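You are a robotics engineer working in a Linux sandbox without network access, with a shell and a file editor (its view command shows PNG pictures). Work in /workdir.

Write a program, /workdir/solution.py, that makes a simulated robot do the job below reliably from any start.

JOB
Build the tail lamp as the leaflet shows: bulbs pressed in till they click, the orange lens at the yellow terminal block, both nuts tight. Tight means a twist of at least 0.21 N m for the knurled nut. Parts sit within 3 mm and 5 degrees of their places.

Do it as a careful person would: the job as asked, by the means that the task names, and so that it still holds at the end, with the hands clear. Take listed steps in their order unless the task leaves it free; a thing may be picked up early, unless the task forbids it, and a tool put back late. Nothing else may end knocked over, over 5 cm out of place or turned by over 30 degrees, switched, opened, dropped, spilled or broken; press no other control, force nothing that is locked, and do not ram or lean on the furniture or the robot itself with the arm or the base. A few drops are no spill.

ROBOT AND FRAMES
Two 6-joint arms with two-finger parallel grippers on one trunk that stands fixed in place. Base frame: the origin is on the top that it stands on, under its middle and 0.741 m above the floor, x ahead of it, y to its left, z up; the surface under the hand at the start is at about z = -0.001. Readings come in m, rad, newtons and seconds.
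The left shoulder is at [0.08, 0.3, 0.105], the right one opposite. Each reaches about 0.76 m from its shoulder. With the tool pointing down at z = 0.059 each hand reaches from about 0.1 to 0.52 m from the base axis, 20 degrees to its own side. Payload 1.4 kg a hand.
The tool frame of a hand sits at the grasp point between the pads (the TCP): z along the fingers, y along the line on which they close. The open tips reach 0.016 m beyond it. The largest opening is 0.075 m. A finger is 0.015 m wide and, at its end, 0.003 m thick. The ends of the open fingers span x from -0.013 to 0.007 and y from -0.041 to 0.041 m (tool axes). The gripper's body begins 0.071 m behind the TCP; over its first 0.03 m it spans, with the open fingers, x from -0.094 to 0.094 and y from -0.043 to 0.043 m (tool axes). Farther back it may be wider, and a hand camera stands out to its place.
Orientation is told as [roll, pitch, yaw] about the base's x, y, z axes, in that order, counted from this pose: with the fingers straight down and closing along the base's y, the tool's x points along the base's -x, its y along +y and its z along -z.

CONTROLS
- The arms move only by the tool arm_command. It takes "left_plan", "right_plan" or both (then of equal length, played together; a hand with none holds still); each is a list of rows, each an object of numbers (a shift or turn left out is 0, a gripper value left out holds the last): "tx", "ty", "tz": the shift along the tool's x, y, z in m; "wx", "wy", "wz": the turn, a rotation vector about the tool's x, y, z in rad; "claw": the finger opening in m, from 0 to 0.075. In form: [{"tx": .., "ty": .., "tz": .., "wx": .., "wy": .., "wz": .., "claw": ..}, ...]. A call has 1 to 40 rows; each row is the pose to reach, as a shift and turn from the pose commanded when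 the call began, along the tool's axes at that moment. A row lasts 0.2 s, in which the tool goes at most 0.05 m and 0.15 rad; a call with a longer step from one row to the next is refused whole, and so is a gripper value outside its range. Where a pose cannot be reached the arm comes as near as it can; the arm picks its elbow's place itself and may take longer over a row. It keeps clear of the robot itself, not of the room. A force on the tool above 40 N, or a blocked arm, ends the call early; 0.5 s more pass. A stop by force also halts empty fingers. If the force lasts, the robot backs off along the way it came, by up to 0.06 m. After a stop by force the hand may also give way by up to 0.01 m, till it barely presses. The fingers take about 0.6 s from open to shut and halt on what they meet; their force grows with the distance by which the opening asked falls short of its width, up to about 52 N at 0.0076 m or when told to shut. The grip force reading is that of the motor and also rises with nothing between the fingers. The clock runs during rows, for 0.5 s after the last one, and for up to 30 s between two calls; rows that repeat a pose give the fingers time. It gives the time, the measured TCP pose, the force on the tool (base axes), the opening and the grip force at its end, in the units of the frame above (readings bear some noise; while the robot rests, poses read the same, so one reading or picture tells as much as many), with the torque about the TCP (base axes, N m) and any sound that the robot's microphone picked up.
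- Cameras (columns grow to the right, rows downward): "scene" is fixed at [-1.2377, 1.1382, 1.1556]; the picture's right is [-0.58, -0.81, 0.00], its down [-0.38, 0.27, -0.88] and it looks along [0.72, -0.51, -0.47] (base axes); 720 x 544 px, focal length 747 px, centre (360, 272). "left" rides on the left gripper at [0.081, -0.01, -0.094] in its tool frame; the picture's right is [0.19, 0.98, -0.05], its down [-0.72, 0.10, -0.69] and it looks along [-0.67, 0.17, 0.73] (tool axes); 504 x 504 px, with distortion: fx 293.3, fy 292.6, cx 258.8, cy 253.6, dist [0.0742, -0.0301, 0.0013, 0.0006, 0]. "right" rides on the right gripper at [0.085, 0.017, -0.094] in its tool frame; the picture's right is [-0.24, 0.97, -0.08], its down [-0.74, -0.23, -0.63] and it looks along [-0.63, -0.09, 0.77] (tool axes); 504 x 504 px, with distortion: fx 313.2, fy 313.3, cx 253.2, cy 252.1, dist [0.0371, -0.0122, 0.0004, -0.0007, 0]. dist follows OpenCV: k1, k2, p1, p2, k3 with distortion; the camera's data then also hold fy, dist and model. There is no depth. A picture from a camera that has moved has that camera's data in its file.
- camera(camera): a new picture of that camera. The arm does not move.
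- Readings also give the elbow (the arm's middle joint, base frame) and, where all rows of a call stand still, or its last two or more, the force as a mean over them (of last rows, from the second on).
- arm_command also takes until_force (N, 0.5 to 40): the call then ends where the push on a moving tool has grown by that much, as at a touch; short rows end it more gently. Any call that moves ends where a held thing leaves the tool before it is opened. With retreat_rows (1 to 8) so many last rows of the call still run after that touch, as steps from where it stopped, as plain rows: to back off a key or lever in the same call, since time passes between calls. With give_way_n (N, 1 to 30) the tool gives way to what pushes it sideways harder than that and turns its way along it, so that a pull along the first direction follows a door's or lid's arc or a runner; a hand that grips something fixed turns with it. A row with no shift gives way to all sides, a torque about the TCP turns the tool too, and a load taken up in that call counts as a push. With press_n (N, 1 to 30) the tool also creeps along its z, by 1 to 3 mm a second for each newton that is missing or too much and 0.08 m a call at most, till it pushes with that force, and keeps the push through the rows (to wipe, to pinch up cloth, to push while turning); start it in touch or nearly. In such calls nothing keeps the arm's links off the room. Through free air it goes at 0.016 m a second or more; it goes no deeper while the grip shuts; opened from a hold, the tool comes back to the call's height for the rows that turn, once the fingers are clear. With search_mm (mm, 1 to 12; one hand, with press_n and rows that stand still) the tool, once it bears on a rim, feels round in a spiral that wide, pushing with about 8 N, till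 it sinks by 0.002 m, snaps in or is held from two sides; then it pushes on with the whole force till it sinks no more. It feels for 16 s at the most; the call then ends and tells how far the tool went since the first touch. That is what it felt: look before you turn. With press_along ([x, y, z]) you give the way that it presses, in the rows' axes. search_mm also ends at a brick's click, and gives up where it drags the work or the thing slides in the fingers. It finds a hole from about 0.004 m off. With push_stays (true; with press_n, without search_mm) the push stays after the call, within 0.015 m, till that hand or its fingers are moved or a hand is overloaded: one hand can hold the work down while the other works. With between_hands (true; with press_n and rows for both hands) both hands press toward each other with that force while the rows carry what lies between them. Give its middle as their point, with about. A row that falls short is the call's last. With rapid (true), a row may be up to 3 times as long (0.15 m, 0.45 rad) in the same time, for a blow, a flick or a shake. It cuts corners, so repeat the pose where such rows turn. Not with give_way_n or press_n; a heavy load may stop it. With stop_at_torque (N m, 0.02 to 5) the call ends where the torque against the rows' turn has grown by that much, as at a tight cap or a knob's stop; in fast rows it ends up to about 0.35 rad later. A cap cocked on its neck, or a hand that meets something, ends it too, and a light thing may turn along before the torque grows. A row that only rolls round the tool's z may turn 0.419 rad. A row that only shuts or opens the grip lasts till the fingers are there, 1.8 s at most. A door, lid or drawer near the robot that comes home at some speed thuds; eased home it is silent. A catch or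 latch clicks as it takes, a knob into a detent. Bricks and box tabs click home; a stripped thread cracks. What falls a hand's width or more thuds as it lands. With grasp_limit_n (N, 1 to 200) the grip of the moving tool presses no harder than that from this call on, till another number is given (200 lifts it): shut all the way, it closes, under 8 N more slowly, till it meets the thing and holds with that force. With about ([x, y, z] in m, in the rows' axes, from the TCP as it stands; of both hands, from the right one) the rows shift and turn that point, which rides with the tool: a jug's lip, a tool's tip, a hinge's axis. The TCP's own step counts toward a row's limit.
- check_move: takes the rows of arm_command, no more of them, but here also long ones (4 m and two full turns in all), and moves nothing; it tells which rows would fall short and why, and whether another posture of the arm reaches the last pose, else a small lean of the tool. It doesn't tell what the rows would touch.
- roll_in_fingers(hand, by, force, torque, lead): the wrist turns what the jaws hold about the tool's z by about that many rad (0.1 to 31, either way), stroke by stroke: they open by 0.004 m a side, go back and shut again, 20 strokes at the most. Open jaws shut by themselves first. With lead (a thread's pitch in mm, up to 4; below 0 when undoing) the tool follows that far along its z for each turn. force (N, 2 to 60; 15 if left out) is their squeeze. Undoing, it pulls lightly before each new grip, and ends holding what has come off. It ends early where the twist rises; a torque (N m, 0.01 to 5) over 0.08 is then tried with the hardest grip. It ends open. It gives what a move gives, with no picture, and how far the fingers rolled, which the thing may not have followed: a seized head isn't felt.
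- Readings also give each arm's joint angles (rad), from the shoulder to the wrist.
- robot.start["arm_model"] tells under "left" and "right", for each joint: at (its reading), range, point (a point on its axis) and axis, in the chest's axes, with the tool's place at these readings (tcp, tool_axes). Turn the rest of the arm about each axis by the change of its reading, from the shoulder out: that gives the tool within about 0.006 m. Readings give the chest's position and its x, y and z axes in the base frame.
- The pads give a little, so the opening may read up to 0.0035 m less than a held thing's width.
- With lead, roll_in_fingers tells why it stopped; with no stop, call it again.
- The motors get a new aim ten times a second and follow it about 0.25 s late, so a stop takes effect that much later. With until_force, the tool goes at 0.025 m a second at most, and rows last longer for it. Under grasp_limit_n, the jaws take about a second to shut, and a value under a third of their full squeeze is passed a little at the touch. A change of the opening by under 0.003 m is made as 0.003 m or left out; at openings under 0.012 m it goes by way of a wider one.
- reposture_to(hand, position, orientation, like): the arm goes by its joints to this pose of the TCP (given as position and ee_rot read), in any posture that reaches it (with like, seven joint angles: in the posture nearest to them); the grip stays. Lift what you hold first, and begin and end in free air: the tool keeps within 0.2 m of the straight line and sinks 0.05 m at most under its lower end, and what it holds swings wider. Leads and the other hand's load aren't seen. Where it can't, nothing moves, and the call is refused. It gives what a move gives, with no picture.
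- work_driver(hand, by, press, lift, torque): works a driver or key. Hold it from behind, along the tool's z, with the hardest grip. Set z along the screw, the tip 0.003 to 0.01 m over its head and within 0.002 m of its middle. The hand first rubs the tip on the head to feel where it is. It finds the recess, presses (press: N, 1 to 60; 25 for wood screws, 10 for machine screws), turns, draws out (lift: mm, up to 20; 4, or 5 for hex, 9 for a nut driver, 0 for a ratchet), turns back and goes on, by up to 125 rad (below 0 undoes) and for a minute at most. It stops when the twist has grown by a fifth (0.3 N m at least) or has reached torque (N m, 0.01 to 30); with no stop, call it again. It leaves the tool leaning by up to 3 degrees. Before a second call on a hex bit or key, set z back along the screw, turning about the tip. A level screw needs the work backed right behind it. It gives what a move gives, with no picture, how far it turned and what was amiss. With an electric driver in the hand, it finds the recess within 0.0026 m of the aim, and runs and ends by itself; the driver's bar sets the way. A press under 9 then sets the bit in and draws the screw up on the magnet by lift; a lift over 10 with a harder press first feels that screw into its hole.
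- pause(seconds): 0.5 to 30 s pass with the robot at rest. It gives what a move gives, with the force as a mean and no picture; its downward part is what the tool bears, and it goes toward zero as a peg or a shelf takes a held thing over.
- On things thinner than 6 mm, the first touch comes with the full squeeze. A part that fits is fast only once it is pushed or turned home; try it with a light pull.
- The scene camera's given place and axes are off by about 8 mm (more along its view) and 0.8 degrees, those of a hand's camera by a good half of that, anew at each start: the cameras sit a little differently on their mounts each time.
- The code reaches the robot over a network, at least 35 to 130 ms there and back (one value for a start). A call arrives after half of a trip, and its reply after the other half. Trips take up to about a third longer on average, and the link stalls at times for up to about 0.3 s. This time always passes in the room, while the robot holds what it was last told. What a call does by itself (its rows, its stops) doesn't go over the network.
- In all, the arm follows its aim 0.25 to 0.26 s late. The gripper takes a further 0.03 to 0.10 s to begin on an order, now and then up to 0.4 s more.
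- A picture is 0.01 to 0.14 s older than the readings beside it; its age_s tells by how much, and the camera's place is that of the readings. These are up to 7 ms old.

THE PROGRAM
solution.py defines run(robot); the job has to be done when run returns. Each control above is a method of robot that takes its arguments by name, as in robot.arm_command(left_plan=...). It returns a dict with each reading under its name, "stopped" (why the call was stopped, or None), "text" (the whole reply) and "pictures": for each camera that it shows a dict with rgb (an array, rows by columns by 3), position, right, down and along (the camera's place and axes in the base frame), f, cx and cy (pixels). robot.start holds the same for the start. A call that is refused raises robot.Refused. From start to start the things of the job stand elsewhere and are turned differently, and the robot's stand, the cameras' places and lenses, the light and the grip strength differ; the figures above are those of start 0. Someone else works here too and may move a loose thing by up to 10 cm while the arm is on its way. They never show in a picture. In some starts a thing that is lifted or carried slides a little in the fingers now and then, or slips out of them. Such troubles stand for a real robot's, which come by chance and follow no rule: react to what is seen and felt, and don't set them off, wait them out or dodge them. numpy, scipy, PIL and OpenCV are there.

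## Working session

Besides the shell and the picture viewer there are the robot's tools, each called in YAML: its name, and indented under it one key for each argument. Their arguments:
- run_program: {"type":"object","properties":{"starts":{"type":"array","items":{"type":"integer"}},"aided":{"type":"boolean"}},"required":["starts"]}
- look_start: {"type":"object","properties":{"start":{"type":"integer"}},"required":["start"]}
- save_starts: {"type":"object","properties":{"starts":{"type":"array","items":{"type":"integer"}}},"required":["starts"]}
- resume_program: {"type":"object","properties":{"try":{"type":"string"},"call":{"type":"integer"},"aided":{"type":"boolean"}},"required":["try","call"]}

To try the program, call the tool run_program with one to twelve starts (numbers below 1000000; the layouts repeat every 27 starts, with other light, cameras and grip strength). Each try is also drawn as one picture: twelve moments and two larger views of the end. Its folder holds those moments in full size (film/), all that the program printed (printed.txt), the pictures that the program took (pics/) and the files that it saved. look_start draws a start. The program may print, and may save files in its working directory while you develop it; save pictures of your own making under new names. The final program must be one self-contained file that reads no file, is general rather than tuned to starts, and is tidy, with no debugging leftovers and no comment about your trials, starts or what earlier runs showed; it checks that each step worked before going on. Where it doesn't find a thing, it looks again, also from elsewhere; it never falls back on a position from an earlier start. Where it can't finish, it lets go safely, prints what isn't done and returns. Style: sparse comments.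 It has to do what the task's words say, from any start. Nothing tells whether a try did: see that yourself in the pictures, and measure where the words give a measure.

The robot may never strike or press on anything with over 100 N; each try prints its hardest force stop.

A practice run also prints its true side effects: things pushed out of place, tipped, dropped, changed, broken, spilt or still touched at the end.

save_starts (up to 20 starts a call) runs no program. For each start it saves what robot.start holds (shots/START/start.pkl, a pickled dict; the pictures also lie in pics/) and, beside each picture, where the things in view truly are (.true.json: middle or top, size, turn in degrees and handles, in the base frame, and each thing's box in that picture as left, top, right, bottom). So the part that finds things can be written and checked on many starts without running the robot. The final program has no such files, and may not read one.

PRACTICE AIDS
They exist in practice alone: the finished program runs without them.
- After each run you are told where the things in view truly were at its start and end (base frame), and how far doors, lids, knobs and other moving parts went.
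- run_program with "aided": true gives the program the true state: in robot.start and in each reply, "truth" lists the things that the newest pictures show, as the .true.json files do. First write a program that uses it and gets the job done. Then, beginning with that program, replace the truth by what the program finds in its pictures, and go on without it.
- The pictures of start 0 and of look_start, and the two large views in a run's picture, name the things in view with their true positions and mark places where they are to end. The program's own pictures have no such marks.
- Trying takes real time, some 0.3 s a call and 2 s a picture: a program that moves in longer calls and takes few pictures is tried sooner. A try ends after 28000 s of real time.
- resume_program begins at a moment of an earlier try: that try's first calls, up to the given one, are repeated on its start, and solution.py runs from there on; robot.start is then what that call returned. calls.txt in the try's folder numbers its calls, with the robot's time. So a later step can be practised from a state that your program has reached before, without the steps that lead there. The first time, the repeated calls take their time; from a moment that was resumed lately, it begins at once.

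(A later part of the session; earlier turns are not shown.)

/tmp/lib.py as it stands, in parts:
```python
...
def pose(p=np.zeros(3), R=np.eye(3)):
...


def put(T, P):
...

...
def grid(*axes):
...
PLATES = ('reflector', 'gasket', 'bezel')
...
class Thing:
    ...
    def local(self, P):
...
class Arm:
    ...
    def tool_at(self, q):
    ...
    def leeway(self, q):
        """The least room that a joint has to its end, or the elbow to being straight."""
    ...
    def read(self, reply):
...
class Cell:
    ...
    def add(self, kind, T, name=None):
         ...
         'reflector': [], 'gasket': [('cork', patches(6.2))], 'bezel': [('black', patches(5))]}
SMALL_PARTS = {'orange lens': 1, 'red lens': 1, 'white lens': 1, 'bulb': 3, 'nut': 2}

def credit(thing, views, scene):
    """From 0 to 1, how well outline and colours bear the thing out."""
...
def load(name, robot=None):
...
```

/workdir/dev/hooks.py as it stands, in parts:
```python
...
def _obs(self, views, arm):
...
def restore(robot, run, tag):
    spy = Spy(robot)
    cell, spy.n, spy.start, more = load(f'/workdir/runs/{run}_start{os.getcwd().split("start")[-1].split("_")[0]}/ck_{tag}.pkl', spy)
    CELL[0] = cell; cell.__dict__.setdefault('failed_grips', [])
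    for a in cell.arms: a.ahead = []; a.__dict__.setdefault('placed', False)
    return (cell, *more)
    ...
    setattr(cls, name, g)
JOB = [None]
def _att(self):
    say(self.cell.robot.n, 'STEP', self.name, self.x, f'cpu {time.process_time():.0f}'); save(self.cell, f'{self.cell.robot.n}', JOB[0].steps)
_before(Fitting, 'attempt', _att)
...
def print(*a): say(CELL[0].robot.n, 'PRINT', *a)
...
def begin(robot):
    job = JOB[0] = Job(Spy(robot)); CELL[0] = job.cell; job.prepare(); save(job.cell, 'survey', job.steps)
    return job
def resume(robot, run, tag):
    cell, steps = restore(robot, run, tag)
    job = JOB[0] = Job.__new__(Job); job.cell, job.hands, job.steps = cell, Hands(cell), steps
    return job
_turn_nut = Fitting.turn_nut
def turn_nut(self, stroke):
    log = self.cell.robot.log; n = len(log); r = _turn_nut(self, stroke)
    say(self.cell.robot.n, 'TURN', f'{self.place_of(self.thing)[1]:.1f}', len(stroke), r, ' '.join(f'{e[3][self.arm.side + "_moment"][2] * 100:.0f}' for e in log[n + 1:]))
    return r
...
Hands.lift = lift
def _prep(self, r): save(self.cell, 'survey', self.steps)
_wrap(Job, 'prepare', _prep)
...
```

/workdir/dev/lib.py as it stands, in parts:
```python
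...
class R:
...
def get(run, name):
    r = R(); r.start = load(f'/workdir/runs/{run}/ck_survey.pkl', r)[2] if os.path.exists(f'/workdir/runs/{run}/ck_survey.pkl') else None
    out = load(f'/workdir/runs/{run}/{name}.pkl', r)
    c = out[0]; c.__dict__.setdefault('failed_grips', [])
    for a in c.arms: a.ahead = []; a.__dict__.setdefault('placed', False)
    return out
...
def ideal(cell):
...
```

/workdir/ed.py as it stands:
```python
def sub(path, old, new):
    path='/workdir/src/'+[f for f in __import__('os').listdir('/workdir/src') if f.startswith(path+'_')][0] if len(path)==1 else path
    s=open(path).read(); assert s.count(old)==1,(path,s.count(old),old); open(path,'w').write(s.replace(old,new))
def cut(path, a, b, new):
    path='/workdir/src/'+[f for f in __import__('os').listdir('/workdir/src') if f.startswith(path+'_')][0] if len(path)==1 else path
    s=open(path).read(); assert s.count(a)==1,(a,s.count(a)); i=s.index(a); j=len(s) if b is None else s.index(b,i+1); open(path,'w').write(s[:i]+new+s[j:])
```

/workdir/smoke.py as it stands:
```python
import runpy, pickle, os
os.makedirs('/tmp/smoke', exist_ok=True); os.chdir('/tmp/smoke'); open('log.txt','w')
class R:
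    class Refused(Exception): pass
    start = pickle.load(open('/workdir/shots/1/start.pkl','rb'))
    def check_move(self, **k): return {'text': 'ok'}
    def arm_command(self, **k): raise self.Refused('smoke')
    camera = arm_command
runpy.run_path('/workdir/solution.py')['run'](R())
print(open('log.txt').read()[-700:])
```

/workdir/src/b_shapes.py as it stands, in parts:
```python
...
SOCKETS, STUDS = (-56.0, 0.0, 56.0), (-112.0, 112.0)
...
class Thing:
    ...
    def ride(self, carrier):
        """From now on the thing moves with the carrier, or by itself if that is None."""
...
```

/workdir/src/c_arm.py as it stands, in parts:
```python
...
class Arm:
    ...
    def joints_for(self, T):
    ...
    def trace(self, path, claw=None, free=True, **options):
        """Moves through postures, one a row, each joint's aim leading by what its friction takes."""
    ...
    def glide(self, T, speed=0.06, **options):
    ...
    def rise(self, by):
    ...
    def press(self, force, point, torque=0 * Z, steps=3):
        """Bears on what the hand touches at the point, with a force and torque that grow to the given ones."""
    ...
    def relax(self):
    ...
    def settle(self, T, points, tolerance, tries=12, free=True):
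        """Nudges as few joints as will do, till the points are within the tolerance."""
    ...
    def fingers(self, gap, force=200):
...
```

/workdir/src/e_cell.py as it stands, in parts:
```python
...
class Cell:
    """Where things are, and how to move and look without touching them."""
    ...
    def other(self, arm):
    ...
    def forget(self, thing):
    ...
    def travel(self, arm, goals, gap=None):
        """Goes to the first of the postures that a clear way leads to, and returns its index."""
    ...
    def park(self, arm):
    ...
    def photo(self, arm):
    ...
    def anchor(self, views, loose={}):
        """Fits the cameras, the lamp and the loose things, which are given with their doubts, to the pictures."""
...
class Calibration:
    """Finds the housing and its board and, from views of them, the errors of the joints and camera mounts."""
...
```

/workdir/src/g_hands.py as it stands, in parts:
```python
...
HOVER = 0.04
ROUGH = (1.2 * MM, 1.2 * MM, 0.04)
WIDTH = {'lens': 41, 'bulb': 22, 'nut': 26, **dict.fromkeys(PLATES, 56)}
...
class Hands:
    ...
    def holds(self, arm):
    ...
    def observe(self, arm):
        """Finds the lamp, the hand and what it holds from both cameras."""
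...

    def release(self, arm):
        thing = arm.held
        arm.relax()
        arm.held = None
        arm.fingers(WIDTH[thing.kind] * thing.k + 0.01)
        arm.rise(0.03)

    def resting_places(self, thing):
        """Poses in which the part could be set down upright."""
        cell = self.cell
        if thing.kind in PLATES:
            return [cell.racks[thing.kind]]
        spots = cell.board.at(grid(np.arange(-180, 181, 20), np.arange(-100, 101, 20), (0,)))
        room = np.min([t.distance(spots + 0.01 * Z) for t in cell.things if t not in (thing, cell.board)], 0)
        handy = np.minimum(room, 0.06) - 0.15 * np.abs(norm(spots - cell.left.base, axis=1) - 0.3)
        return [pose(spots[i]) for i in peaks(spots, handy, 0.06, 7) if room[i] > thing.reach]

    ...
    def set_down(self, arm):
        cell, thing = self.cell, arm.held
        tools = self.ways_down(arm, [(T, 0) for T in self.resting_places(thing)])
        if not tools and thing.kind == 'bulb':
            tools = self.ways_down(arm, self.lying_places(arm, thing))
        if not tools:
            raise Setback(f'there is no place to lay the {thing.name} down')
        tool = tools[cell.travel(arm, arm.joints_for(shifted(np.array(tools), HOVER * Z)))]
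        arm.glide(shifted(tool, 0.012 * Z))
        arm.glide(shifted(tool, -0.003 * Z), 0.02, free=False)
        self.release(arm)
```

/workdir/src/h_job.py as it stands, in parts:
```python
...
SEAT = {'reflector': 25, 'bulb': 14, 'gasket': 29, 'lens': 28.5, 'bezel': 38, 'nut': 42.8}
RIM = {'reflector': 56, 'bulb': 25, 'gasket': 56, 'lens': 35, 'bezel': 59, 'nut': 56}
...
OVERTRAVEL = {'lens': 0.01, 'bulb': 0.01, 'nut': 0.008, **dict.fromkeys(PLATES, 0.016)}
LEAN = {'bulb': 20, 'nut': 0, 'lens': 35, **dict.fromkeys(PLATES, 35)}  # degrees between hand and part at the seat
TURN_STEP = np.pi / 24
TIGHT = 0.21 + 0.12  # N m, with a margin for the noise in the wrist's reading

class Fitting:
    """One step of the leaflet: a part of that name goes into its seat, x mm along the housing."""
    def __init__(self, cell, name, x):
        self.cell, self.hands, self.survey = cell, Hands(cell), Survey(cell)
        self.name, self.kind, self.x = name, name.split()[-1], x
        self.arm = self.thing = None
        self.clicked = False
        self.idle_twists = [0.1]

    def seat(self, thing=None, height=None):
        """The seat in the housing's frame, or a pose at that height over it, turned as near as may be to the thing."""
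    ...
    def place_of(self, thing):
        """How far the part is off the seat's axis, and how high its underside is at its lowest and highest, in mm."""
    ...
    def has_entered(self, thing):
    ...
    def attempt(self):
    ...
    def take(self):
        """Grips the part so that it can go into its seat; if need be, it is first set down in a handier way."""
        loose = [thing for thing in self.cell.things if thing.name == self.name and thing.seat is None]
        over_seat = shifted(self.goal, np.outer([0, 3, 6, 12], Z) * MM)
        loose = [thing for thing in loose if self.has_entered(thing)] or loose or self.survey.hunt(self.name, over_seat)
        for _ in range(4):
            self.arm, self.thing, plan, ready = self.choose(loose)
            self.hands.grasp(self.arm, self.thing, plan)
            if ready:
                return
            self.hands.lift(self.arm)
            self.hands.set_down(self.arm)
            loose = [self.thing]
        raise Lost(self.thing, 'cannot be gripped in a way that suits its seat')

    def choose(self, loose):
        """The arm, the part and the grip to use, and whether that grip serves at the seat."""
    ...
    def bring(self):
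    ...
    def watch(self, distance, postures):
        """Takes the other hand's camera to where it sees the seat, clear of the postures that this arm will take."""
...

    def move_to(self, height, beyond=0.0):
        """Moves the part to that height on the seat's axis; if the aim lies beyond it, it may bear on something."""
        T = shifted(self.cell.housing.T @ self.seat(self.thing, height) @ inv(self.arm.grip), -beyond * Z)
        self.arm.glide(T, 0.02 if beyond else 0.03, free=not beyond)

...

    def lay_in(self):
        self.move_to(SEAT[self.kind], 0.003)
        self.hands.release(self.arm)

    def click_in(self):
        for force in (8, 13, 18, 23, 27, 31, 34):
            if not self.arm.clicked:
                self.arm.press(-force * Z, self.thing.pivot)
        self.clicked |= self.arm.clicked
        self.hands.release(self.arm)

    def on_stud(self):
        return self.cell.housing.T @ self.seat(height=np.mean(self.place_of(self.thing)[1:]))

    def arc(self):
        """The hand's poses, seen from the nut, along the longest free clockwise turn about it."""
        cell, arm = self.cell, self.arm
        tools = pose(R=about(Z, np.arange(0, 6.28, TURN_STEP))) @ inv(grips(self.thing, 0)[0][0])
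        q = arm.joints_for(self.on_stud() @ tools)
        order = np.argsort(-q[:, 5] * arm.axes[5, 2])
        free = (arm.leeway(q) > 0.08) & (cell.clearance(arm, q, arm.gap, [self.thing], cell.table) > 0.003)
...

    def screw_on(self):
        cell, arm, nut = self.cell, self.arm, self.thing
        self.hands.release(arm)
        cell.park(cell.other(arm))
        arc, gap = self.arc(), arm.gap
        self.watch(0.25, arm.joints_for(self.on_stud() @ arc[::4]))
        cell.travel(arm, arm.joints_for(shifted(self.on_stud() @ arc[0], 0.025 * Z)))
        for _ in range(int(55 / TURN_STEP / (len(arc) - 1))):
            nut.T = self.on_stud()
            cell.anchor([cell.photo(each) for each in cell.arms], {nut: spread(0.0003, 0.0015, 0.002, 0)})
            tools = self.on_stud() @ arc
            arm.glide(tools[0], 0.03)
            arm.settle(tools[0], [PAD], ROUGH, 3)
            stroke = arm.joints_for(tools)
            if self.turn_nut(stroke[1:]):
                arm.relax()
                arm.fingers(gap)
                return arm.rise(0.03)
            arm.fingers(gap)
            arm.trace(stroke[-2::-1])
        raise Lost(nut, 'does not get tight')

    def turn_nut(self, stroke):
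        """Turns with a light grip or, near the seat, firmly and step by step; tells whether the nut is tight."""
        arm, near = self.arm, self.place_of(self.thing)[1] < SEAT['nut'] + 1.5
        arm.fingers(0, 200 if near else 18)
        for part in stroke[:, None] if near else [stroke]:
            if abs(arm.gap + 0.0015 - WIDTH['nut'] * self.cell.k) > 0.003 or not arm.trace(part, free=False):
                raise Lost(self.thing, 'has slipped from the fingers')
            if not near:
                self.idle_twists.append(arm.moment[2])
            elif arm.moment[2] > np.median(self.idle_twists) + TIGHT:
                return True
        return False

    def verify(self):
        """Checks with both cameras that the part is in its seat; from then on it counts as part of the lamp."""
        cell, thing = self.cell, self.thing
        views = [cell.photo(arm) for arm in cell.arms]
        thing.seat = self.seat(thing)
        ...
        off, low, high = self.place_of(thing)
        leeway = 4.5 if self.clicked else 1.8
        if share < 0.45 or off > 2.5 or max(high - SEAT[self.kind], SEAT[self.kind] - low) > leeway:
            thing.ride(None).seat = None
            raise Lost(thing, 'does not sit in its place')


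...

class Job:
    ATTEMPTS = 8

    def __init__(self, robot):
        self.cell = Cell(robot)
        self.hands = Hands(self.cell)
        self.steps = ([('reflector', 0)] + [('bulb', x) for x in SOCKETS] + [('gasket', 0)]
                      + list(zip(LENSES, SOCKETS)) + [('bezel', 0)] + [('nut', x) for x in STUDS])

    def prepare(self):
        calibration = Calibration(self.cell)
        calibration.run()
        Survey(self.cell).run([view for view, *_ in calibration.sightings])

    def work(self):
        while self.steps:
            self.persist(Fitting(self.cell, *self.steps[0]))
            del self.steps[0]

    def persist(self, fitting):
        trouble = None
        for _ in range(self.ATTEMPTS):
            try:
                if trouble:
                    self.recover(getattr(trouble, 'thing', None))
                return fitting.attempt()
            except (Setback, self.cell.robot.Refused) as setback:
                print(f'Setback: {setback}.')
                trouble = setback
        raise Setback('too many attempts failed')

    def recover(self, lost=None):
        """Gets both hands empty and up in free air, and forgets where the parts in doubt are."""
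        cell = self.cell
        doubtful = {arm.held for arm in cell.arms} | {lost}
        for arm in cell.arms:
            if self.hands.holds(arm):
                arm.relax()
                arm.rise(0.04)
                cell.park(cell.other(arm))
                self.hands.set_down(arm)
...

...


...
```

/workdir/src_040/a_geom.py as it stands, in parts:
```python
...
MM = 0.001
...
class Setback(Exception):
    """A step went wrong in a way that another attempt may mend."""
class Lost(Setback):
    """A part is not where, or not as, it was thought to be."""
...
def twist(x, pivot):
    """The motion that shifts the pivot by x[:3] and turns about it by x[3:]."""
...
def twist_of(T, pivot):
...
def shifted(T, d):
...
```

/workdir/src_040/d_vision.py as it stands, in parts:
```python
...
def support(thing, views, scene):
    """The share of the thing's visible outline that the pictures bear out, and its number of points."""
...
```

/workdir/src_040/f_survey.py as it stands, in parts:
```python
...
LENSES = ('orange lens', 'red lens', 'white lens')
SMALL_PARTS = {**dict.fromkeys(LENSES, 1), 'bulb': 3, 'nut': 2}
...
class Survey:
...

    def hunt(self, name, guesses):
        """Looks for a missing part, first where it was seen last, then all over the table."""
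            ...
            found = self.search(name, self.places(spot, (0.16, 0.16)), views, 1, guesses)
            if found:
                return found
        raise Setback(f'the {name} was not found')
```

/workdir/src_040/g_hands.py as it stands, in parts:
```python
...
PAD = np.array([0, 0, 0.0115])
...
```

```bash
cd /workdir && python3 - <<'EOF'
from ed import *
# C
cut('h', "    def move_to(self", "    def lay_in(self", '''    def move_to(self, height, beyond=0.0, lead=np.zeros(6)):
        """Moves the part to that height on the seat's axis; if the aim lies beyond it, it may bear on something."""
        T = self.cell.housing.T @ self.seat(self.thing, height)
        tool = shifted(twist(lead, T[:3, 3]) @ T @ inv(self.arm.grip), -beyond * Z)
        self.arm.glide(tool, 0.02 if beyond else 0.03, free=not beyond)

    def enter(self):
        """Lowers the part into its entry; where it lands on the rim, lifts it and aims off against the miss."""
        arm, thing, rim, lead = self.arm, self.thing, RIM[self.kind], np.zeros(6)
        for _ in range(16):
            self.check_lenses(self.hands.observe(arm))
            off, low, _ = self.place_of(thing)
            if off > 25:
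                self.bring()
            elif off > 4 and low < rim + 2:
                arm.rise(0.02)
            elif off > 4 or low > rim + 35:
                self.move_to(np.clip(low, rim + 12, rim + 24))
            else:
                self.move_to(rim + 5, 0, lead)
                self.move_to(rim, OVERTRAVEL[self.kind], lead)
                if self.kind == 'bulb':
                    arm.press(-6 * Z, thing.pivot)
                else:
                    self.hands.observe(arm)
                if self.has_entered(thing):
                    return
                miss = twist_of(thing.T @ inv(self.cell.housing.T @ self.seat(thing, rim)), thing.T[:3, 3])
                lead = np.clip(lead - 0.5 * miss, -MOST_LEAD, MOST_LEAD)
                self.move_to(rim + 14)
        raise Setback(f'the {self.name} does not go in')

    def check_lenses(self, views):
        """Till the bezel is on, the lenses lie loose and may be knocked off."""
        for lens in self.cell.lamp if self.kind in ('lens', 'bezel') else ():
            share, count = support(lens, views, self.cell.things)
            if lens.kind == 'lens' and count > 40 and share < 0.25:
                raise Lost(lens, 'is no longer in its seat')

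''')
sub('h', "TURN_STEP = np.pi / 24\n", "MOST_LEAD = np.array([0.002, 0.002, 0, 0, 0, 0.015])\nTURN_STEP, PITCH = np.pi / 24, 1.0  # rad, mm\n")
# D
cut('h', "    def on_stud(self", "    def arc(self", "")
sub('h', "q = arm.joints_for(self.on_stud() @ tools)", "q = arm.joints_for(self.thing.T @ tools)")
cut('h', "    def screw_on(self", "    def verify(self", '''    def screw_on(self):
        cell, arm, nut = self.cell, self.arm, self.thing
        self.hands.release(arm)
        cell.park(cell.other(arm))
        start = np.mean(self.place_of(nut)[1:])
        nut.T = cell.housing.T @ self.seat(height=start)
        arc, gap = self.arc(), arm.gap
        advance = PITCH * (len(arc) - 1) * TURN_STEP / (2 * np.pi)
        cell.travel(arm, arm.joints_for(shifted(nut.T @ arc[0], 0.025 * Z)))
        cell.anchor([cell.photo(arm)])
        for height in np.arange(start, SEAT['nut'] - 5, -advance):
            nut.T = cell.housing.T @ self.seat(height=max(height, SEAT['nut']))
            tools = nut.T @ arc
            arm.glide(tools[0], 0.03)
            arm.settle(tools[0], [PAD], ROUGH, 3)
            stroke = arm.joints_for(tools)
            self.felt_home = self.turn_nut(stroke[1:], height - advance < SEAT['nut'] + 0.3)
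            if self.felt_home:
                self.hands.let_go(arm, gap)
                return self.watch(0.18, [])
            arm.fingers(gap)
            arm.trace(stroke[-2::-1])
        raise Lost(nut, 'does not get tight')

    def turn_nut(self, stroke, near):
        """Turns with a light grip or, near the seat, firmly and step by step; tells whether the nut is tight."""
        arm, idle = self.arm, np.median(self.idle_twists)
        near = near or self.idle_twists[-1] > idle + 0.08
        arm.fingers(0, 200 if near else 18)
        for part in stroke[:, None] if near else [stroke]:
            if abs(arm.gap + 0.0015 - WIDTH['nut'] * self.cell.k) > 0.003 or not arm.trace(part, free=False):
                raise Lost(self.thing, 'has slipped from the fingers')
            if not near:
                self.idle_twists.append(arm.moment[2])
            elif arm.moment[2] > idle + TIGHT:
                return True
        return False

''')
sub('h', """        self.clicked = False
        self.idle_twists = [0.1]
""", """        self.attempts, self.felt_home, self.idle_twists = 0, False, [0.1, 0.1]
""")
sub('h', "self.clicked |= self.arm.clicked", "self.felt_home |= self.arm.clicked")
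sub('h', "leeway = 4.5 if self.clicked else 1.8", "leeway = 4.5 if self.felt_home else 1.8")
sub('h', """            thing.ride(None).seat = None
            raise Lost(thing, 'does not sit""", """            raise Lost(thing, 'does not sit""")
cut('g', "    def release(self", "    def resting_places", '''    def let_go(self, arm, gap):
        arm.relax()
        arm.held = None
        arm.fingers(gap)
        arm.rise(0.03)

    def release(self, arm):
        self.let_go(arm, WIDTH[arm.held.kind] * arm.held.k + 0.01)

''')
# E
cut('h', "        loose = [thing for thing in self.cell.things if thing.name == self.name and thing.seat is None]", "        for _ in range(4):", '''        over_seat = shifted(self.goal, np.outer([0, 3, 6, 12], Z) * MM)
        loose = [thing for thing in self.survey.gather(self.name, over_seat) if thing.seat is None]
        loose = [thing for thing in loose if self.has_entered(thing)] or loose
''')
sub('f', '''    def hunt(self, name, guesses):''', '''    def gather(self, name, guesses):
        """All parts of that name; those whose place is not known are looked for."""
        known = [thing for thing in self.cell.things if thing.name == name]
        return known + [self.hunt(name, guesses) for _ in range(len(known), SMALL_PARTS.get(name, 1))]

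    def hunt(self, name, guesses):''')
sub('f', """            if found:
                return found
""", """            if found:
                return found[0]
""")
cut('g', "        if not tools:\n            raise Setback(f'there is no place", None, '''        while tools:
            tool = tools.pop(cell.travel(arm, arm.joints_for(shifted(np.array(tools), HOVER * Z))))
            arm.glide(shifted(tool, 0.012 * Z))
            arm.glide(shifted(tool, -0.003 * Z), 0.02, free=False)
            if arm.tool[2, 3] < tool[2, 3] + 0.008 or not tools:
                return self.release(arm)
            arm.rise(HOVER)
        raise Setback(f'there is no place to lay the {thing.name} down')


''')
# F
cut('h', "class Job:", None, '''class Job:
    STEPS = ([('reflector', 0)] + [('bulb', x) for x in SOCKETS] + [('gasket', 0)] + list(zip(LENSES, SOCKETS))
             + [('bezel', 0)] + [('nut', x) for x in STUDS])
    ATTEMPTS = 8

    def __init__(self, robot):
        self.cell = Cell(robot)
        self.hands = Hands(self.cell)
        self.fittings = [Fitting(self.cell, *step) for step in self.STEPS]

    @property
    def undone(self):
        return [fitting for fitting in self.fittings if fitting.thing not in self.cell.lamp]

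    def prepare(self):
        calibration = Calibration(self.cell)
        calibration.run()
        Survey(self.cell).run([view for view, *_ in calibration.sightings])

    def work(self):
        troubled = False
        while self.undone:
            fitting = self.undone[0]
            fitting.attempts += 1
            if fitting.attempts > self.ATTEMPTS:
                raise Setback('too many attempts failed')
            try:
                if troubled:
                    self.recover()
                fitting.attempt()
                troubled = False
            except (Setback, self.cell.robot.Refused) as setback:
                print(f'Setback: {setback}.')
                self.cell.forget(getattr(setback, 'thing', None))
                troubled = True

    def recover(self):
        """Gets both hands empty and up in free air; what they held has to be found again."""
        cell = self.cell
        for arm in cell.arms:
            thing = arm.held
            if self.hands.holds(arm):
                arm.relax()
                arm.rise(0.04)
                cell.park(cell.other(arm))
                self.hands.set_down(arm)
            elif arm.tool[2, 3] < cell.floor + 0.05:
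                self.hands.let_go(arm, arm.gap + 0.008)
            arm.held = None
            cell.forget(thing)

    def withdraw(self):
        for arm in self.cell.arms[::-1] * 2:
            try:
                self.recover()
                self.cell.park(arm)
            except (Setback, self.cell.robot.Refused) as reason:
                print(f'While withdrawing: {reason}.')


def run(robot):
    job = Job(robot)
    try:
        job.prepare()
        job.work()
    except (Setback, robot.Refused) as reason:
        print(f'Stopped: {reason}.')
    job.withdraw()
    missing = ', '.join(fitting.name for fitting in job.undone)
    print(f'Not fitted: {missing}.' if missing else 'The tail lamp is built.')
''')
EOF
tail -5 src/g_hands.py | cat -A | tail -4
```

```text
            arm.rise(HOVER)$
        raise Setback(f'there is no place to lay the {thing.name} down')$
$
$
```

```bash
cd /workdir && python3 - <<'EOF'
from ed import *
cut('h', "    def check_lenses(self", "    def lay_in(self", '''    def check_lenses(self, views):
        """Till the bezel is on, the lenses lie loose and may be knocked off."""
        for lens in [part for part in self.cell.lamp if part.kind == 'lens' and self.kind != 'nut']:
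            share, count = support(lens, views, self.cell.things)
            if count > 40 and share < 0.25:
                raise Lost(lens, 'is no longer in its seat')

''')
p='/workdir/dev/hooks.py'; s=open(p).read()
s=s.replace("JOB[0].steps","left_to_do(JOB[0])").replace("'survey', job.steps","'survey', left_to_do(job)").replace("'survey', self.steps","'survey', left_to_do(self)")
s=s.replace("JOB = [None]","JOB = [None]\ndef left_to_do(job): return [(f.name, f.x) for f in job.undone]")
s=s.replace("job.cell, job.hands, job.steps = cell, Hands(cell), steps","""job.cell, job.hands = cell, Hands(cell)
    job.fittings = [Fitting(cell, *s) for s in Job.STEPS]
    for f in job.fittings:
        if (f.name, f.x) not in steps: f.thing = min((t for t in cell.lamp if t.name == f.name), key=lambda t: abs(t.seat[0, 3] / cell.k - f.x))""")
s=s.replace("a.__dict__.setdefault('placed', False)","a.__dict__.setdefault('placed', False); a.at_rest = False")
s=s.replace("def turn_nut(self, stroke):","def turn_nut(self, stroke, near):").replace("_turn_nut(self, stroke)","_turn_nut(self, stroke, near)")
open(p,'w').write(s)
p='/workdir/dev/lib.py'; s=open(p).read()
s=s.replace("a.__dict__.setdefault('placed', False)","a.__dict__.setdefault('placed', False); a.at_rest = True")
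open(p,'w').write(s)
p='/workdir/smoke.py'; s=open(p).read()
s=s.replace("camera = arm_command","camera = pause = arm_command")
open(p,'w').write(s)
EOF
cat > dev/t60.py <<'EOF'
from lib import *
import glob
for d in sorted(glob.glob('../runs/03[89]_start*')):
    run=d.split('/')[2]; lows=[]
    for l in open(d+'/log.txt'):
        w=l.split()
        if len(w)>3 and w[1]=='observe' and (w[2]=='bezel' or w[3]=='lens'):
            c,views,t,arm=load(f'{d}/d{int(w[0]):04d}_obs.pkl',R())
            for p in c.lamp:
                if p.kind=='lens':
                    s,n=support(p,views,c.things); lows.append((round(s,2),n,round(credit(p,views,c.things),2),p.name[0],t.kind[0],int(w[0])))
    print(run,len(lows),[l for l in sorted(lows) if l[1]>25][:4], 'few',sum(l[1]<=40 for l in lows))
EOF
cd dev && python3 t60.py | sed 's/np.float64//g; s/[()]//g'
```

```text
038_start162 0 [] few 0
038_start164 0 [] few 0
038_start165 84 [0.42, 82, 0.42, 'o', 'b', 822, 0.43, 84, 0.43, 'o', 'b', 829, 0.44, 73, 0.44, 'o', 'b', 815, 0.46, 35, 0.46, 'r', 'b', 801] few 37
038_start166 0 [] few 0
038_start167 0 [] few 0
038_start168 20 [0.63, 108, 0.48, 'r', 'b', 629, 0.64, 86, 0.64, 'o', 'b', 626, 0.65, 75, 0.65, 'r', 'b', 633, 0.66, 88, 0.66, 'r', 'b', 626] few 2
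038_start169 0 [] few 0
038_start170 28 [0.4, 51, 0.4, 'r', 'b', 507, 0.45, 46, 0.45, 'r', 'b', 500, 0.46, 82, 0.46, 'r', 'b', 496, 0.48, 55, 0.27, 'w', 'b', 489] few 2
038_start171 0 [] few 0
038_start172 24 [0.56, 42, 0.56, 'r', 'b', 454, 0.64, 46, 0.64, 'r', 'b', 461, 0.64, 87, 0.46, 'r', 'b', 457, 0.73, 108, 0.24, 'r', 'b', 450] few 2
038_start173 16 [0.53, 30, 0.53, 'o', 'l', 474, 0.64, 32, 0.64, 'o', 'l', 467, 0.64, 108, 0.64, 'o', 'b', 504, 0.67, 51, 0.67, 'o', 'l', 470] few 2
038_start174 0 [] few 0
039_start175 30 [0.13, 66, 0.13, 'o', 'l', 404, 0.19, 77, 0.19, 'o', 'l', 408, 0.2, 77, 0.2, 'o', 'l', 401, 0.23, 81, 0.23, 'o', 'l', 397] few 2
039_start176 24 [0.44, 57, 0.44, 'r', 'b', 560, 0.52, 61, 0.52, 'o', 'b', 560, 0.6, 106, 0.6, 'o', 'b', 556, 0.63, 86, 0.63, 'r', 'b', 567] few 0
039_start177 18 [0.42, 45, 0.42, 'o', 'l', 411, 0.57, 106, 0.57, 'o', 'b', 448, 0.59, 95, 0.29, 'r', 'b', 448, 0.59, 97, 0.59, 'o', 'b', 452] few 3
039_start178 29 [0.53, 39, 0.3, 'w', 'b', 434, 0.57, 57, 0.57, 'o', 'b', 438, 0.57, 66, 0.57, 'o', 'b', 424, 0.57, 84, 0.57, 'o', 'b', 427] few 7
039_start179 49 [0.41, 81, 0.34, 'r', 'b', 457, 0.41, 84, 0.41, 'r', 'b', 463, 0.47, 91, 0.47, 'r', 'b', 460, 0.48, 94, 0.48, 'r', 'b', 454] few 16
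039_start180 34 [0.3, 73, 0.3, 'o', 'b', 682, 0.31, 66, 0.31, 'o', 'b', 696, 0.34, 103, 0.34, 'o', 'b', 678, 0.36, 50, 0.36, 'o', 'b', 731] few 9
039_start181 22 [0.63, 86, 0.63, 'r', 'b', 467, 0.69, 64, 0.48, 'w', 'b', 463, 0.73, 73, 0.73, 'w', 'b', 467, 0.76, 87, 0.76, 'o', 'b', 463] few 1
039_start183 22 [0.59, 84, 0.59, 'r', 'b', 425, 0.6, 85, 0.6, 'r', 'b', 432, 0.66, 75, 0.66, 'o', 'b', 425, 0.67, 51, 0.67, 'w', 'b', 425] few 0
```

```bash
cd /workdir && cat > dev/t61.py <<'EOF'
from lib import *
import glob
for d in sorted(glob.glob('../runs/03[89]_start*')):
    run=d.split('/')[2]; cell=get(run,'ck_survey')[0]; ideal(cell); H=Hands(cell); o=run[-3:]+f' {norm(cell.housing.pivot-cell.right.base):.2f}'; t0=time.time()
    cell.things=[t for t in cell.things if t.kind not in('bulb','lens')]
    for x in SOCKETS:
        l=cell.add('lens',cell.housing.T@pose(np.array([x,0,28.5])*cell.k),'red lens').ride(cell.housing)
    ways=[]; _route=Cell.route
    def route(self,arm,goal,gap):
        w=_route(self,arm,goal,gap)
        if arm.held and w is not None:
            P=put(arm.tool_at(w)@arm.grip,grid(range(-128,129,16),(-28,28),(0,))*cell.k); L=cell.housing.local(P.reshape(-1,3))
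            over=(np.abs(L[:,0])<120)&(np.abs(L[:,1])<25); ways.append(L[over,2].min())
        return w
    Cell.route=route
    for name in PLATES[::2]:
        F=Fitting(cell,name,0)
        try:
            b=[t for t in cell.things if t.name==name][0]
            arm,thing,plan,ready=F.choose([b]); F.arm,F.thing=arm,b
            tool=plan[1]@inv(plan[2])
            b.T=plan[1]; arm.q=arm.joints_for(shifted(tool,HOVER*Z)); arm.held,arm.grip,arm.gap=b,plan[2],.056
            F.bring()
            o+=f' | {name[:3]} {arm.side[0]} {ready} c{plan[0]:.1f} lean{np.degrees(np.arctan2(plan[2][0,2],-plan[2][2,2])):.0f} off{put(inv(plan[2]),PAD)[0]*1e3:.0f} lee{arm.leeway(arm.q):.2f} low{ways[-1]:.0f}'
            arm.held=None; cell.things.remove(b)
        except Setback as e: o+=' '+str(e)
    Cell.route=_route
    print(o,f'{time.time()-t0:.0f}s',flush=True)
EOF
cd dev && python3 t61.py
```

```text
Traceback (most recent call last):
  File "/workdir/dev/t61.py", line 4, in <module>
    run=d.split('/')[2]; cell=get(run,'ck_survey')[0]; ideal(cell); H=Hands(cell); o=run[-3:]+f' {norm(cell.housing.pivot-cell.right.base):.2f}'; t0=time.time()
                              ~~~^^^^^^^^^^^^^^^^^
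  File "/workdir/dev/lib.py", line 10, in get
    out = load(f'/workdir/runs/{run}/{name}.pkl', r)
  File "/tmp/lib0.py", line 2056, in load
    with open(name, 'rb') as f:
         ~~~~^^^^^^^^^^^^
FileNotFoundError: [Errno 2] No such file or directory: '/workdir/runs/038_start162/ck_survey.pkl'
```

```bash
cd /workdir && ls runs/039_start175/o03[789]* runs/039_start175/o04[0-3]* | xargs -n1 basename | tr '\n' ' '; grep -n "lens" runs/039_start175/log.txt | grep -v SEARCH | sed 's/  */ /g' | cut -c1-170 | head -30; cat crop2.py; sed -i "s#glob.glob('../runs/03\[89\]_start\*')):#glob.glob('../runs/03[89]_start*/ck_survey.pkl')):#" dev/t61.py
```

```text
o0371_obs_orange_lens.jpg o0377_verify_orange_lens.jpg o0382_grasp_red_lens.jpg o0397_obs_red_lens.jpg o0401_obs_red_lens.jpg o0404_obs_red_lens.jpg o0408_obs_red_lens.jpg o0411_obs_red_lens.jpg o0415_obs_red_lens.jpg o0418_obs_red_lens.jpg o0422_obs_red_lens.jpg o0428_verify_red_lens.jpg o0436_grasp_white_lens.jpg 85:328 STEP orange lens -56.0 cpu 48
87:330 GRASP left orange lens [340.53 184.72 16.1 ] [-0.01 0. 1. ] cost 1.2 tilt -5.0 gap 60
88: track grasp orange lens 0.81 credit 0.81 [ 1.12 0.1 -0.21 4.23 -2.47 -22.05]
92:346 observe orange lens [-55.52 -0.27 66.64] ax [-0.25 0.34] yaw 73.77 sup [ 0.72 67. 0.64 84. 0.67 45. 0.65 59. ] trim [-0.41 -0.13 0.32 -0.44 1.53 0.19] grip [ 1.94 
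93:350 observe orange lens [-55.92 -0.68 31.15] ax [1.75 7.45] yaw 71.10 sup [ 0.75 69. 0.78 74. 0.71 41. 0.43 76. ] trim [-0.71 0.33 -0.15 1. 3.45 0.94] grip [ 4.4 0.03 
94:353 observe orange lens [-56.65 0.87 49.35] ax [0.36 0.06] yaw 73.58 sup [ 0.8 75. 0.76 93. 0.77 43. 0.48 61. ] trim [0.54 0.7 0.02 0.2 0.05 4.29] grip [ 4.52 0.1 28.6
95:357 observe orange lens [-55.84 -1.1 30.91] ax [2.09 8.42] yaw 72.62 sup [ 0.77 78. 0.55 69. 0.7 45. 0.41 74. ] trim [ 1.1 0.22 -0.01 -1.49 1.43 3.06] grip [ 7.36 0.15
96:360 observe orange lens [-57.34 -0.31 48.98] ax [0.23 0.49] yaw 72.95 sup [ 0.7 90. 0.45 87. 0.61 45. 0.42 58. ] trim [ 2.34 0.79 -0.14 -1.57 1.75 8.8 ] grip [ 7.7 0.1
97: track check_hold orange lens 0.57 credit 0.57 [ -0.59 0.79 0.01 1.68 45.18 -71.93]
98:364 observe orange lens [-56.13 -0.32 31.18] ax [0.78 2.98] yaw 68.65 sup [ 0.58 81. 0.45 66. 0.71 45. 0.39 65. ] trim [ 2.7 0.38 -0.05 -1.63 1.76 7.55] grip [10.31 0.
99:367 observe orange lens [-57.12 0.37 48.34] ax [1.59 3.94] yaw 66.87 sup [ 0.7 90. 0.33 88. 0.68 46. 0.48 58. ] trim [ 3.62 0.58 -0.09 -2.12 2.39 10.77] grip [10.01 0.
100:371 observe orange lens [-56.99 2.23 27.74] ax [ 0.71 -0.77] yaw 70.22 sup [ 0.75 47. 0.24 32. 0.71 46. 0.32 53. ] trim [ 4.07 0.81 0.01 -2.37 3.2 13.14] grip [ 9.51 
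101: track verify orange lens 0.64 credit 0.64 [ 0.07 0.05 0.01 -6.93 -12.16 -3.14]
102:377 VERIFY orange lens 0.64 [-56.39 0.71 28.53] ax [-0.45 -0.67] yaw 70.34
103:377 STEP red lens 0.0 cpu 54
105:379 GRASP left red lens [383.38 81.32 15.77] [-0. -0. 1.] cost 1.4 tilt -10.0 gap 60
106: track grasp red lens 0.78 credit 0.78 [ 0.1 -0.21 0.2 -6.74 3.54 1.47]
110:397 observe red lens [-0.04 1.8 64.9 ] ax [-0.82 0.58] yaw 30.28 sup [ 0.89 71. 0.3 72. 0.06 30. 0.21 60. ] trim [-0.22 0.27 -0.07 1.79 0.22 -0.06] grip [ 2.21 0.01 3
111:401 observe red lens [-1.88 -0.59 32.97] ax [ 0.14 -0.37] yaw 30.38 sup [ 0.79 68. 0.41 61. 0.19 32. 0.27 58. ] trim [-0.44 0.12 -0.15 0.84 0.99 -0.59] grip [ 2.39 -0
112:404 observe red lens [-0.77 -0.07 48.13] ax [-0.22 0.18] yaw 30.21 sup [ 0.81 69. 0.24 74. 0.19 31. 0.29 62. ] trim [-0.37 0.28 -0.1 1.21 0.13 -0.78] grip [ 2.03 -0.1
113:408 observe red lens [-1.59 -0.27 33.11] ax [-0.31 -0.23] yaw 27.62 sup [ 0.79 68. 0.27 58. 0.17 32. 0.27 59. ] trim [-0.15 0.68 -0.32 2.89 0.24 0.56] grip [ 2.05 -0.
114:411 observe red lens [ 0.89 0.1 48.53] ax [-0.01 0.39] yaw 28.67 sup [ 0.77 68. 0.29 72. 0.2 31. 0.34 60. ] trim [-0.12 0.28 -0.3 0.8 0.57 1.57] grip [ 2.03 -0.16 30.
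115:415 observe red lens [-0.94 0.44 32.98] ax [-0.34 -0.25] yaw 25.59 sup [ 0.79 69. 0.42 58. 0.26 31. 0.28 59. ] trim [-0.35 0.33 -0.07 1.6 1.92 0.58] grip [ 1.89 -0.08
116:418 observe red lens [ 0.71 1.63 48.6 ] ax [ 0.38 -0.24] yaw 22.21 sup [ 0.81 70. 0.33 73. 0.4 30. 0.4 67. ] trim [ 0.02 -0.15 0.07 3.4 2.07 -0.12] grip [ 1.99 -0.01 
117:422 observe red lens [ 0.02 -0.25 28.06] ax [-0.14 0.31] yaw 22.89 sup [ 0.82 54. 0.22 14. 0.17 32. 0.2 58. ] trim [-0.42 -0.41 0.13 4.04 5.6 1.78] grip [ 1.83 0.02 3
118: track verify red lens 0.73 credit 0.73 [-0.45 0.36 0.57 10.59 -5.86 1.97]
119:428 VERIFY red lens 0.73 [-0.82 -0.28 28.99] ax [ 0.59 -0.37] yaw 22.97
120:428 STEP white lens 56.0 cpu 60
122:432 GRASP left white lens [427.24 238.18 16.61] [-0.02 -0. 1. ] cost 1.3 tilt -10.0 gap 60
123: track grasp white lens 0.85 credit 0.85 [ -0.36 -0.1 0. -1.81 29.98 -41.68]
import sys,glob,cv2,numpy as np
cols,w=int(sys.argv[1]),int(sys.argv[2]); ims=[]
for a in sys.argv[3:]:
    for f in sorted(glob.glob('/workdir/runs/'+a)):
        im=cv2.imread(f); im=cv2.resize(im,(w,round(w*im.shape[0]/im.shape[1])),interpolation=cv2.INTER_AREA)
        cv2.putText(im,f.split('start')[-1][:28],(3,14),0,.5,(0,255,255),1); ims.append(im)
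h=max(i.shape[0] for i in ims); ims=[np.vstack([i,np.zeros((h-i.shape[0],w,3),np.uint8)]) for i in ims]
while len(ims)%cols: ims.append(0*ims[0])
cv2.imwrite('/workdir/v/a.jpg',np.vstack([np.hstack(ims[i:i+cols]) for i in range(0,len(ims),cols)]))
```

```bash
cd /workdir/dev && python3 t61.py
```

```text
164 0.50 | ref r True c5.9 lean-20 off-20 lee0.26 low100 | bez r True c5.3 lean-20 off-20 lee0.26 low96 5s
165 0.50 | ref r True c5.8 lean-15 off-40 lee0.26 low103 | bez r True c4.0 lean-20 off-20 lee0.36 low97 7s
166 0.55 | ref r True c6.9 lean-30 off-19 lee0.31 low101 | bez r True c6.3 lean-30 off-19 lee0.31 low94 3s
167 0.50 | ref r True c5.5 lean-20 off-20 lee0.31 low101 | bez r True c4.9 lean-20 off-20 lee0.31 low96 3s
168 0.51 | ref r True c5.7 lean-20 off-21 lee0.24 low102 | bez r True c4.7 lean-20 off-21 lee0.24 low97 4s
169 0.51 | ref r True c4.7 lean-20 off-19 lee0.39 low103 | bez r True c4.0 lean-20 off-19 lee0.39 low98 3s
170 0.46 | ref r True c5.5 lean-15 off-19 lee0.24 low101 | bez r True c4.4 lean-15 off-19 lee0.24 low115 5s
171 0.48 | ref r True c4.8 lean-20 off-19 lee0.41 low100 | bez r True c4.2 lean-15 off-19 lee0.26 low119 4s
172 0.48 | ref r True c5.2 lean-20 off-19 lee0.40 low102 | bez r True c4.2 lean-20 off-19 lee0.40 low149 4s
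173 0.49 | ref r True c6.0 lean-15 off-43 lee0.22 low100 | bez r True c4.6 lean-20 off-21 lee0.32 low93 4s
174 0.59 | ref r True c7.0 lean-25 off-90 lee0.40 low95 | bez r True c5.9 lean-25 off-90 lee0.40 low91 2s
175 0.50 | ref r True c5.6 lean-15 off-43 lee0.25 low99 | bez r True c4.6 lean-20 off-21 lee0.34 low93 3s
176 0.52 | ref r True c5.7 lean-25 off-20 lee0.42 low99 | bez r True c4.9 lean-25 off-20 lee0.42 low94 5s
177 0.47 | ref r True c5.3 lean-20 off-20 lee0.39 low98 | bez r True c4.0 lean-20 off-20 lee0.39 low96 3s
178 0.52 | ref r True c5.2 lean-25 off-19 lee0.43 low101 | bez r True c4.5 lean-15 off-80 lee0.32 low97 6s
179 0.56 | ref r True c6.9 lean-30 off-22 lee0.29 low100 | bez r True c5.9 lean-20 off-91 lee0.31 low91 3s
180 0.48 | ref r True c5.7 lean-20 off-21 lee0.31 low100 | bez r True c4.9 lean-20 off-21 lee0.31 low95 5s
181 0.46 | ref r True c5.4 lean-15 off-19 lee0.27 low101 | bez r True c4.0 lean-15 off-19 lee0.27 low98 3s
183 0.46 | ref r True c4.8 lean-15 off-19 lee0.29 low101 | bez r True c4.0 lean-15 off-19 lee0.29 low99 3s
```

```bash
cd /workdir && ls runs/039_start175 | grep -v "^[odc][0-9k]" ; python3 - <<'EOF'
import json,glob
f=sorted(glob.glob('/workdir/shots/26/**/*scene*.true.json',recursive=True))[0]
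for t in json.load(open(f)) if isinstance(json.load(open(f)),list) else json.load(open(f))['things']:
    print({k:v for k,v in t.items() if k not in('box',)})
EOF
for d in runs/039_start*; do grep " observe " $d/log.txt | sed 's/.* H //' | sed -n '1p;$p' | tr '\n' ' '; echo; done
```

```text
calls.pkl
calls.txt
film
film.png
log.txt
pics
printed.txt
solution.py
{'name': 'lamp housing', 'centre': [0.272, 0.146, 0.027], 'size': [0.255, 0.074, 0.054], 'yaw': -93.0, 'tilt': 0, 'foot_top_z': [0.001, 0.054]}
{'name': 'reflector plate', 'centre': [0.237, -0.29, 0.012], 'size': [0.249, 0.054, 0.004], 'yaw': -93.0, 'tilt': 0, 'foot_top_z': [0.01, 0.014]}
{'name': 'cork gasket', 'centre': [0.325, -0.293, 0.013], 'size': [0.249, 0.054, 0.006], 'yaw': 90.0, 'tilt': 0, 'foot_top_z': [0.01, 0.016]}
{'name': 'lamp bezel', 'centre': [0.407, -0.3, 0.012], 'size': [0.249, 0.054, 0.008], 'yaw': 87.0, 'tilt': 0, 'foot_top_z': [0.008, 0.016]}
{'name': 'orange lens', 'centre': [0.375, 0.154, 0.014], 'size': [0.048, 0.048, 0.027], 'yaw': -170.0, 'tilt': 0, 'foot_top_z': [0.001, 0.028]}
{'name': 'red lens', 'centre': [0.458, 0.22, 0.014], 'size': [0.048, 0.048, 0.027], 'yaw': 37.0, 'tilt': 0, 'foot_top_z': [0.001, 0.028]}
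{'name': 'white lens', 'centre': [0.359, 0.067, 0.014], 'size': [0.048, 0.048, 0.027], 'yaw': -75.0, 'tilt': 0, 'foot_top_z': [0.001, 0.028]}
{'name': 'push-in bulb', 'centre': [0.295, 0.343, 0.018], 'size': [0.021, 0.021, 0.036], 'yaw': -124.0, 'tilt': 0, 'foot_top_z': [0.001, 0.036]}
{'name': 'push-in bulb', 'centre': [0.331, 0.32, 0.018], 'size': [0.021, 0.021, 0.036], 'yaw': -71.0, 'tilt': 0, 'foot_top_z': [0.001, 0.036]}
{'name': 'push-in bulb', 'centre': [0.411, 0.271, 0.01], 'size': [0.021, 0.021, 0.036], 'yaw': 90.0, 'tilt': 80, 'foot_top_z': [-0.003, 0.024]}
{'name': 'knurled nut', 'centre': [0.333, 0.375, 0.008], 'size': [0.025, 0.025, 0.016], 'yaw': -42.0, 'tilt': 0, 'foot_top_z': [0.001, 0.016]}
{'name': 'knurled nut', 'centre': [0.432, 0.386, 0.008], 'size': [0.025, 0.025, 0.016], 'yaw': 51.0, 'tilt': 0, 'foot_top_z': [0.001, 0.016]}
{'name': 'plate board', 'centre': [0.317, -0.295, 0.002], 'size': [0.325, 0.276, 0.017], 'yaw': -93.0, 'tilt': 0, 'foot_top_z': [-0.007, 0.01]}
{'name': 'lamp board', 'centre': [0.347, 0.21, 0.001], 'size': [0.409, 0.253, 0.017], 'yaw': -93.0, 'tilt': 0, 'foot_top_z': [-0.007, 0.009]}
{'name': 'tail lamp leaflet', 'centre': [0.623, -0.039, 0.125], 'size': [0.42, 0.193, 0.265], 'yaw': -92.0, 'tilt': 0, 'foot_top_z': [-0.007, 0.258]}
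[260.26 153.1 ] [259.5  154.27] 
[220.31 192.35] [220.22 192.39] 
[275.25 122.04] [274.82 121.39] 
[211.55 197.17] [211.38 197.86] 
[226.23 234.26] [225.49 235.14] 
[223.71 154.93] [223.72 155.46] 
[258.4  117.32] [257.94 117.6 ] 
[276.24 106.88] [275.3  107.35] 
```

```bash
cd /workdir && grep -h "PRINT" runs/03[89]_start*/log.txt | sed 's/^[0-9]* PRINT //' | sort | uniq -c | sort -rn | head -30; grep -A3 "no longer" runs/03[89]_start*/log.txt | grep -v CHECKP | sed 's/  */ /g; s/runs.//; s/.log.txt//' | cut -c1-150 | head -30; python3 -c "
import json,glob
f=sorted(glob.glob('/workdir/shots/26/**/*scene*.true.json',recursive=True))[0]
print(open(f).read()[:600])"
```

```text
     17 Setback: the bulb was not found.
     13 The tail lamp is built.
     13 Setback: the bulb is no longer where it was seen.
     10 Setback: the bulb has slipped.
      8 Setback: the bulb cannot be gripped as it lies.
      5 Stopped: too many attempts failed.
      5 Setback: the left arm has no clear way.
      5 Setback: the bulb does not sit in its place.
      4 Setback: the bulb could not be reached as it lies.
      4 Not done: bulb, gasket, orange lens, red lens, white lens, bezel, nut, nut
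      3 Setback: the nut does not go in.
      3 Setback: the bulb has to be laid down and gripped anew.
      3 Setback: a pose is out of reach.
      1 Setback: the white lens does not go in.
      1 Setback: the right arm was stopped on its way.
      1 Setback: the right arm has no clear way.
      1 Setback: the reflector has slipped.
      1 Setback: the orange lens is no longer where it was seen.
      1 Setback: the nut does not get tight.
      1 Setback: the bulb does not go in.
      1 Setback: the bezel has slipped.
      1 Setback: the bezel does not sit in its place.
      1 Not done: bulb, bulb, gasket, orange lens, red lens, white lens, bezel, nut, nut
038_start167:212 PRINT Setback: the bulb is no longer where it was seen.
038_start167-215 STEP bulb 56.0 cpu 47
038_start167-221 SEARCH bulb [array([553.96, 349.7 , 12.75])] [0.67 0.26 0.22] cpu 48
--
038_start168:486 PRINT Setback: the orange lens is no longer where it was seen.
038_start168-489 STEP orange lens -56.0 cpu 104
038_start168-495 SEARCH orange lens [array([401.42, 121.3 , 17.32])] [0.76] cpu 105
--
038_start171:214 PRINT Setback: the bulb is no longer where it was seen.
038_start171-217 STEP bulb 0.0 cpu 47
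038_start171-223 SEARCH bulb [array([457.88, 260.17, 11.38])] [0.73 0.32 0.3 ] cpu 48
--
038_start171:228 PRINT Setback: the bulb is no longer where it was seen.
038_start171-231 STEP bulb 0.0 cpu 49
038_start171-237 SEARCH bulb [array([458.02, 260.38, 10.72])] [0.65 0.23 0.17] cpu 51
--
038_start171:242 PRINT Setback: the bulb is no longer where it was seen.
038_start171-245 STEP bulb 0.0 cpu 51
038_start171-251 SEARCH bulb [array([458.31, 260.46, 10.1 ])] [0.64 0.62 0.43] cpu 54
--
038_start171:256 PRINT Setback: the bulb is no longer where it was seen.
038_start171-259 STEP bulb 0.0 cpu 54
038_start171-265 SEARCH bulb [array([457.75, 260.51, 11.09])] [0.65 0.34 0.34] cpu 56
--
038_start171:270 PRINT Setback: the bulb is no longer where it was seen.
038_start171-273 STEP bulb 0.0 cpu 56
038_start171-279 SEARCH bulb [array([458.08, 260.42, 10.83])] [0.65 0.3 0.3 ] cpu 58
--
038_start171:284 PRINT Setback: the bulb is no longer where it was seen.
038_start171-287 STEP bulb 0.0 cpu 59
{"time_s": 0.0, "things": [{"name": "lamp housing", "centre": [0.272, 0.146, 0.027], "size": [0.255, 0.074, 0.054], "yaw": -93.0, "tilt": 0, "foot_top_z": [0.001, 0.054], "box": [305, 304, 391, 356]}, {"name": "reflector plate", "centre": [0.237, -0.29, 0.012], "size": [0.249, 0.054, 0.004], "yaw": -93.0, "tilt": 0, "foot_top_z": [0.01, 0.014], "box": [434, 267, 500, 299]}, {"name": "cork gasket", "centre": [0.325, -0.293, 0.013], "size": [0.249, 0.054, 0.006], "yaw": 90.0, "tilt": 0, "foot_top_z": [0.01, 0.016], "box": [415, 253, 482, 288]}, {"name": "lamp bezel", "centre": [0.407, -0.3, 0.01
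```

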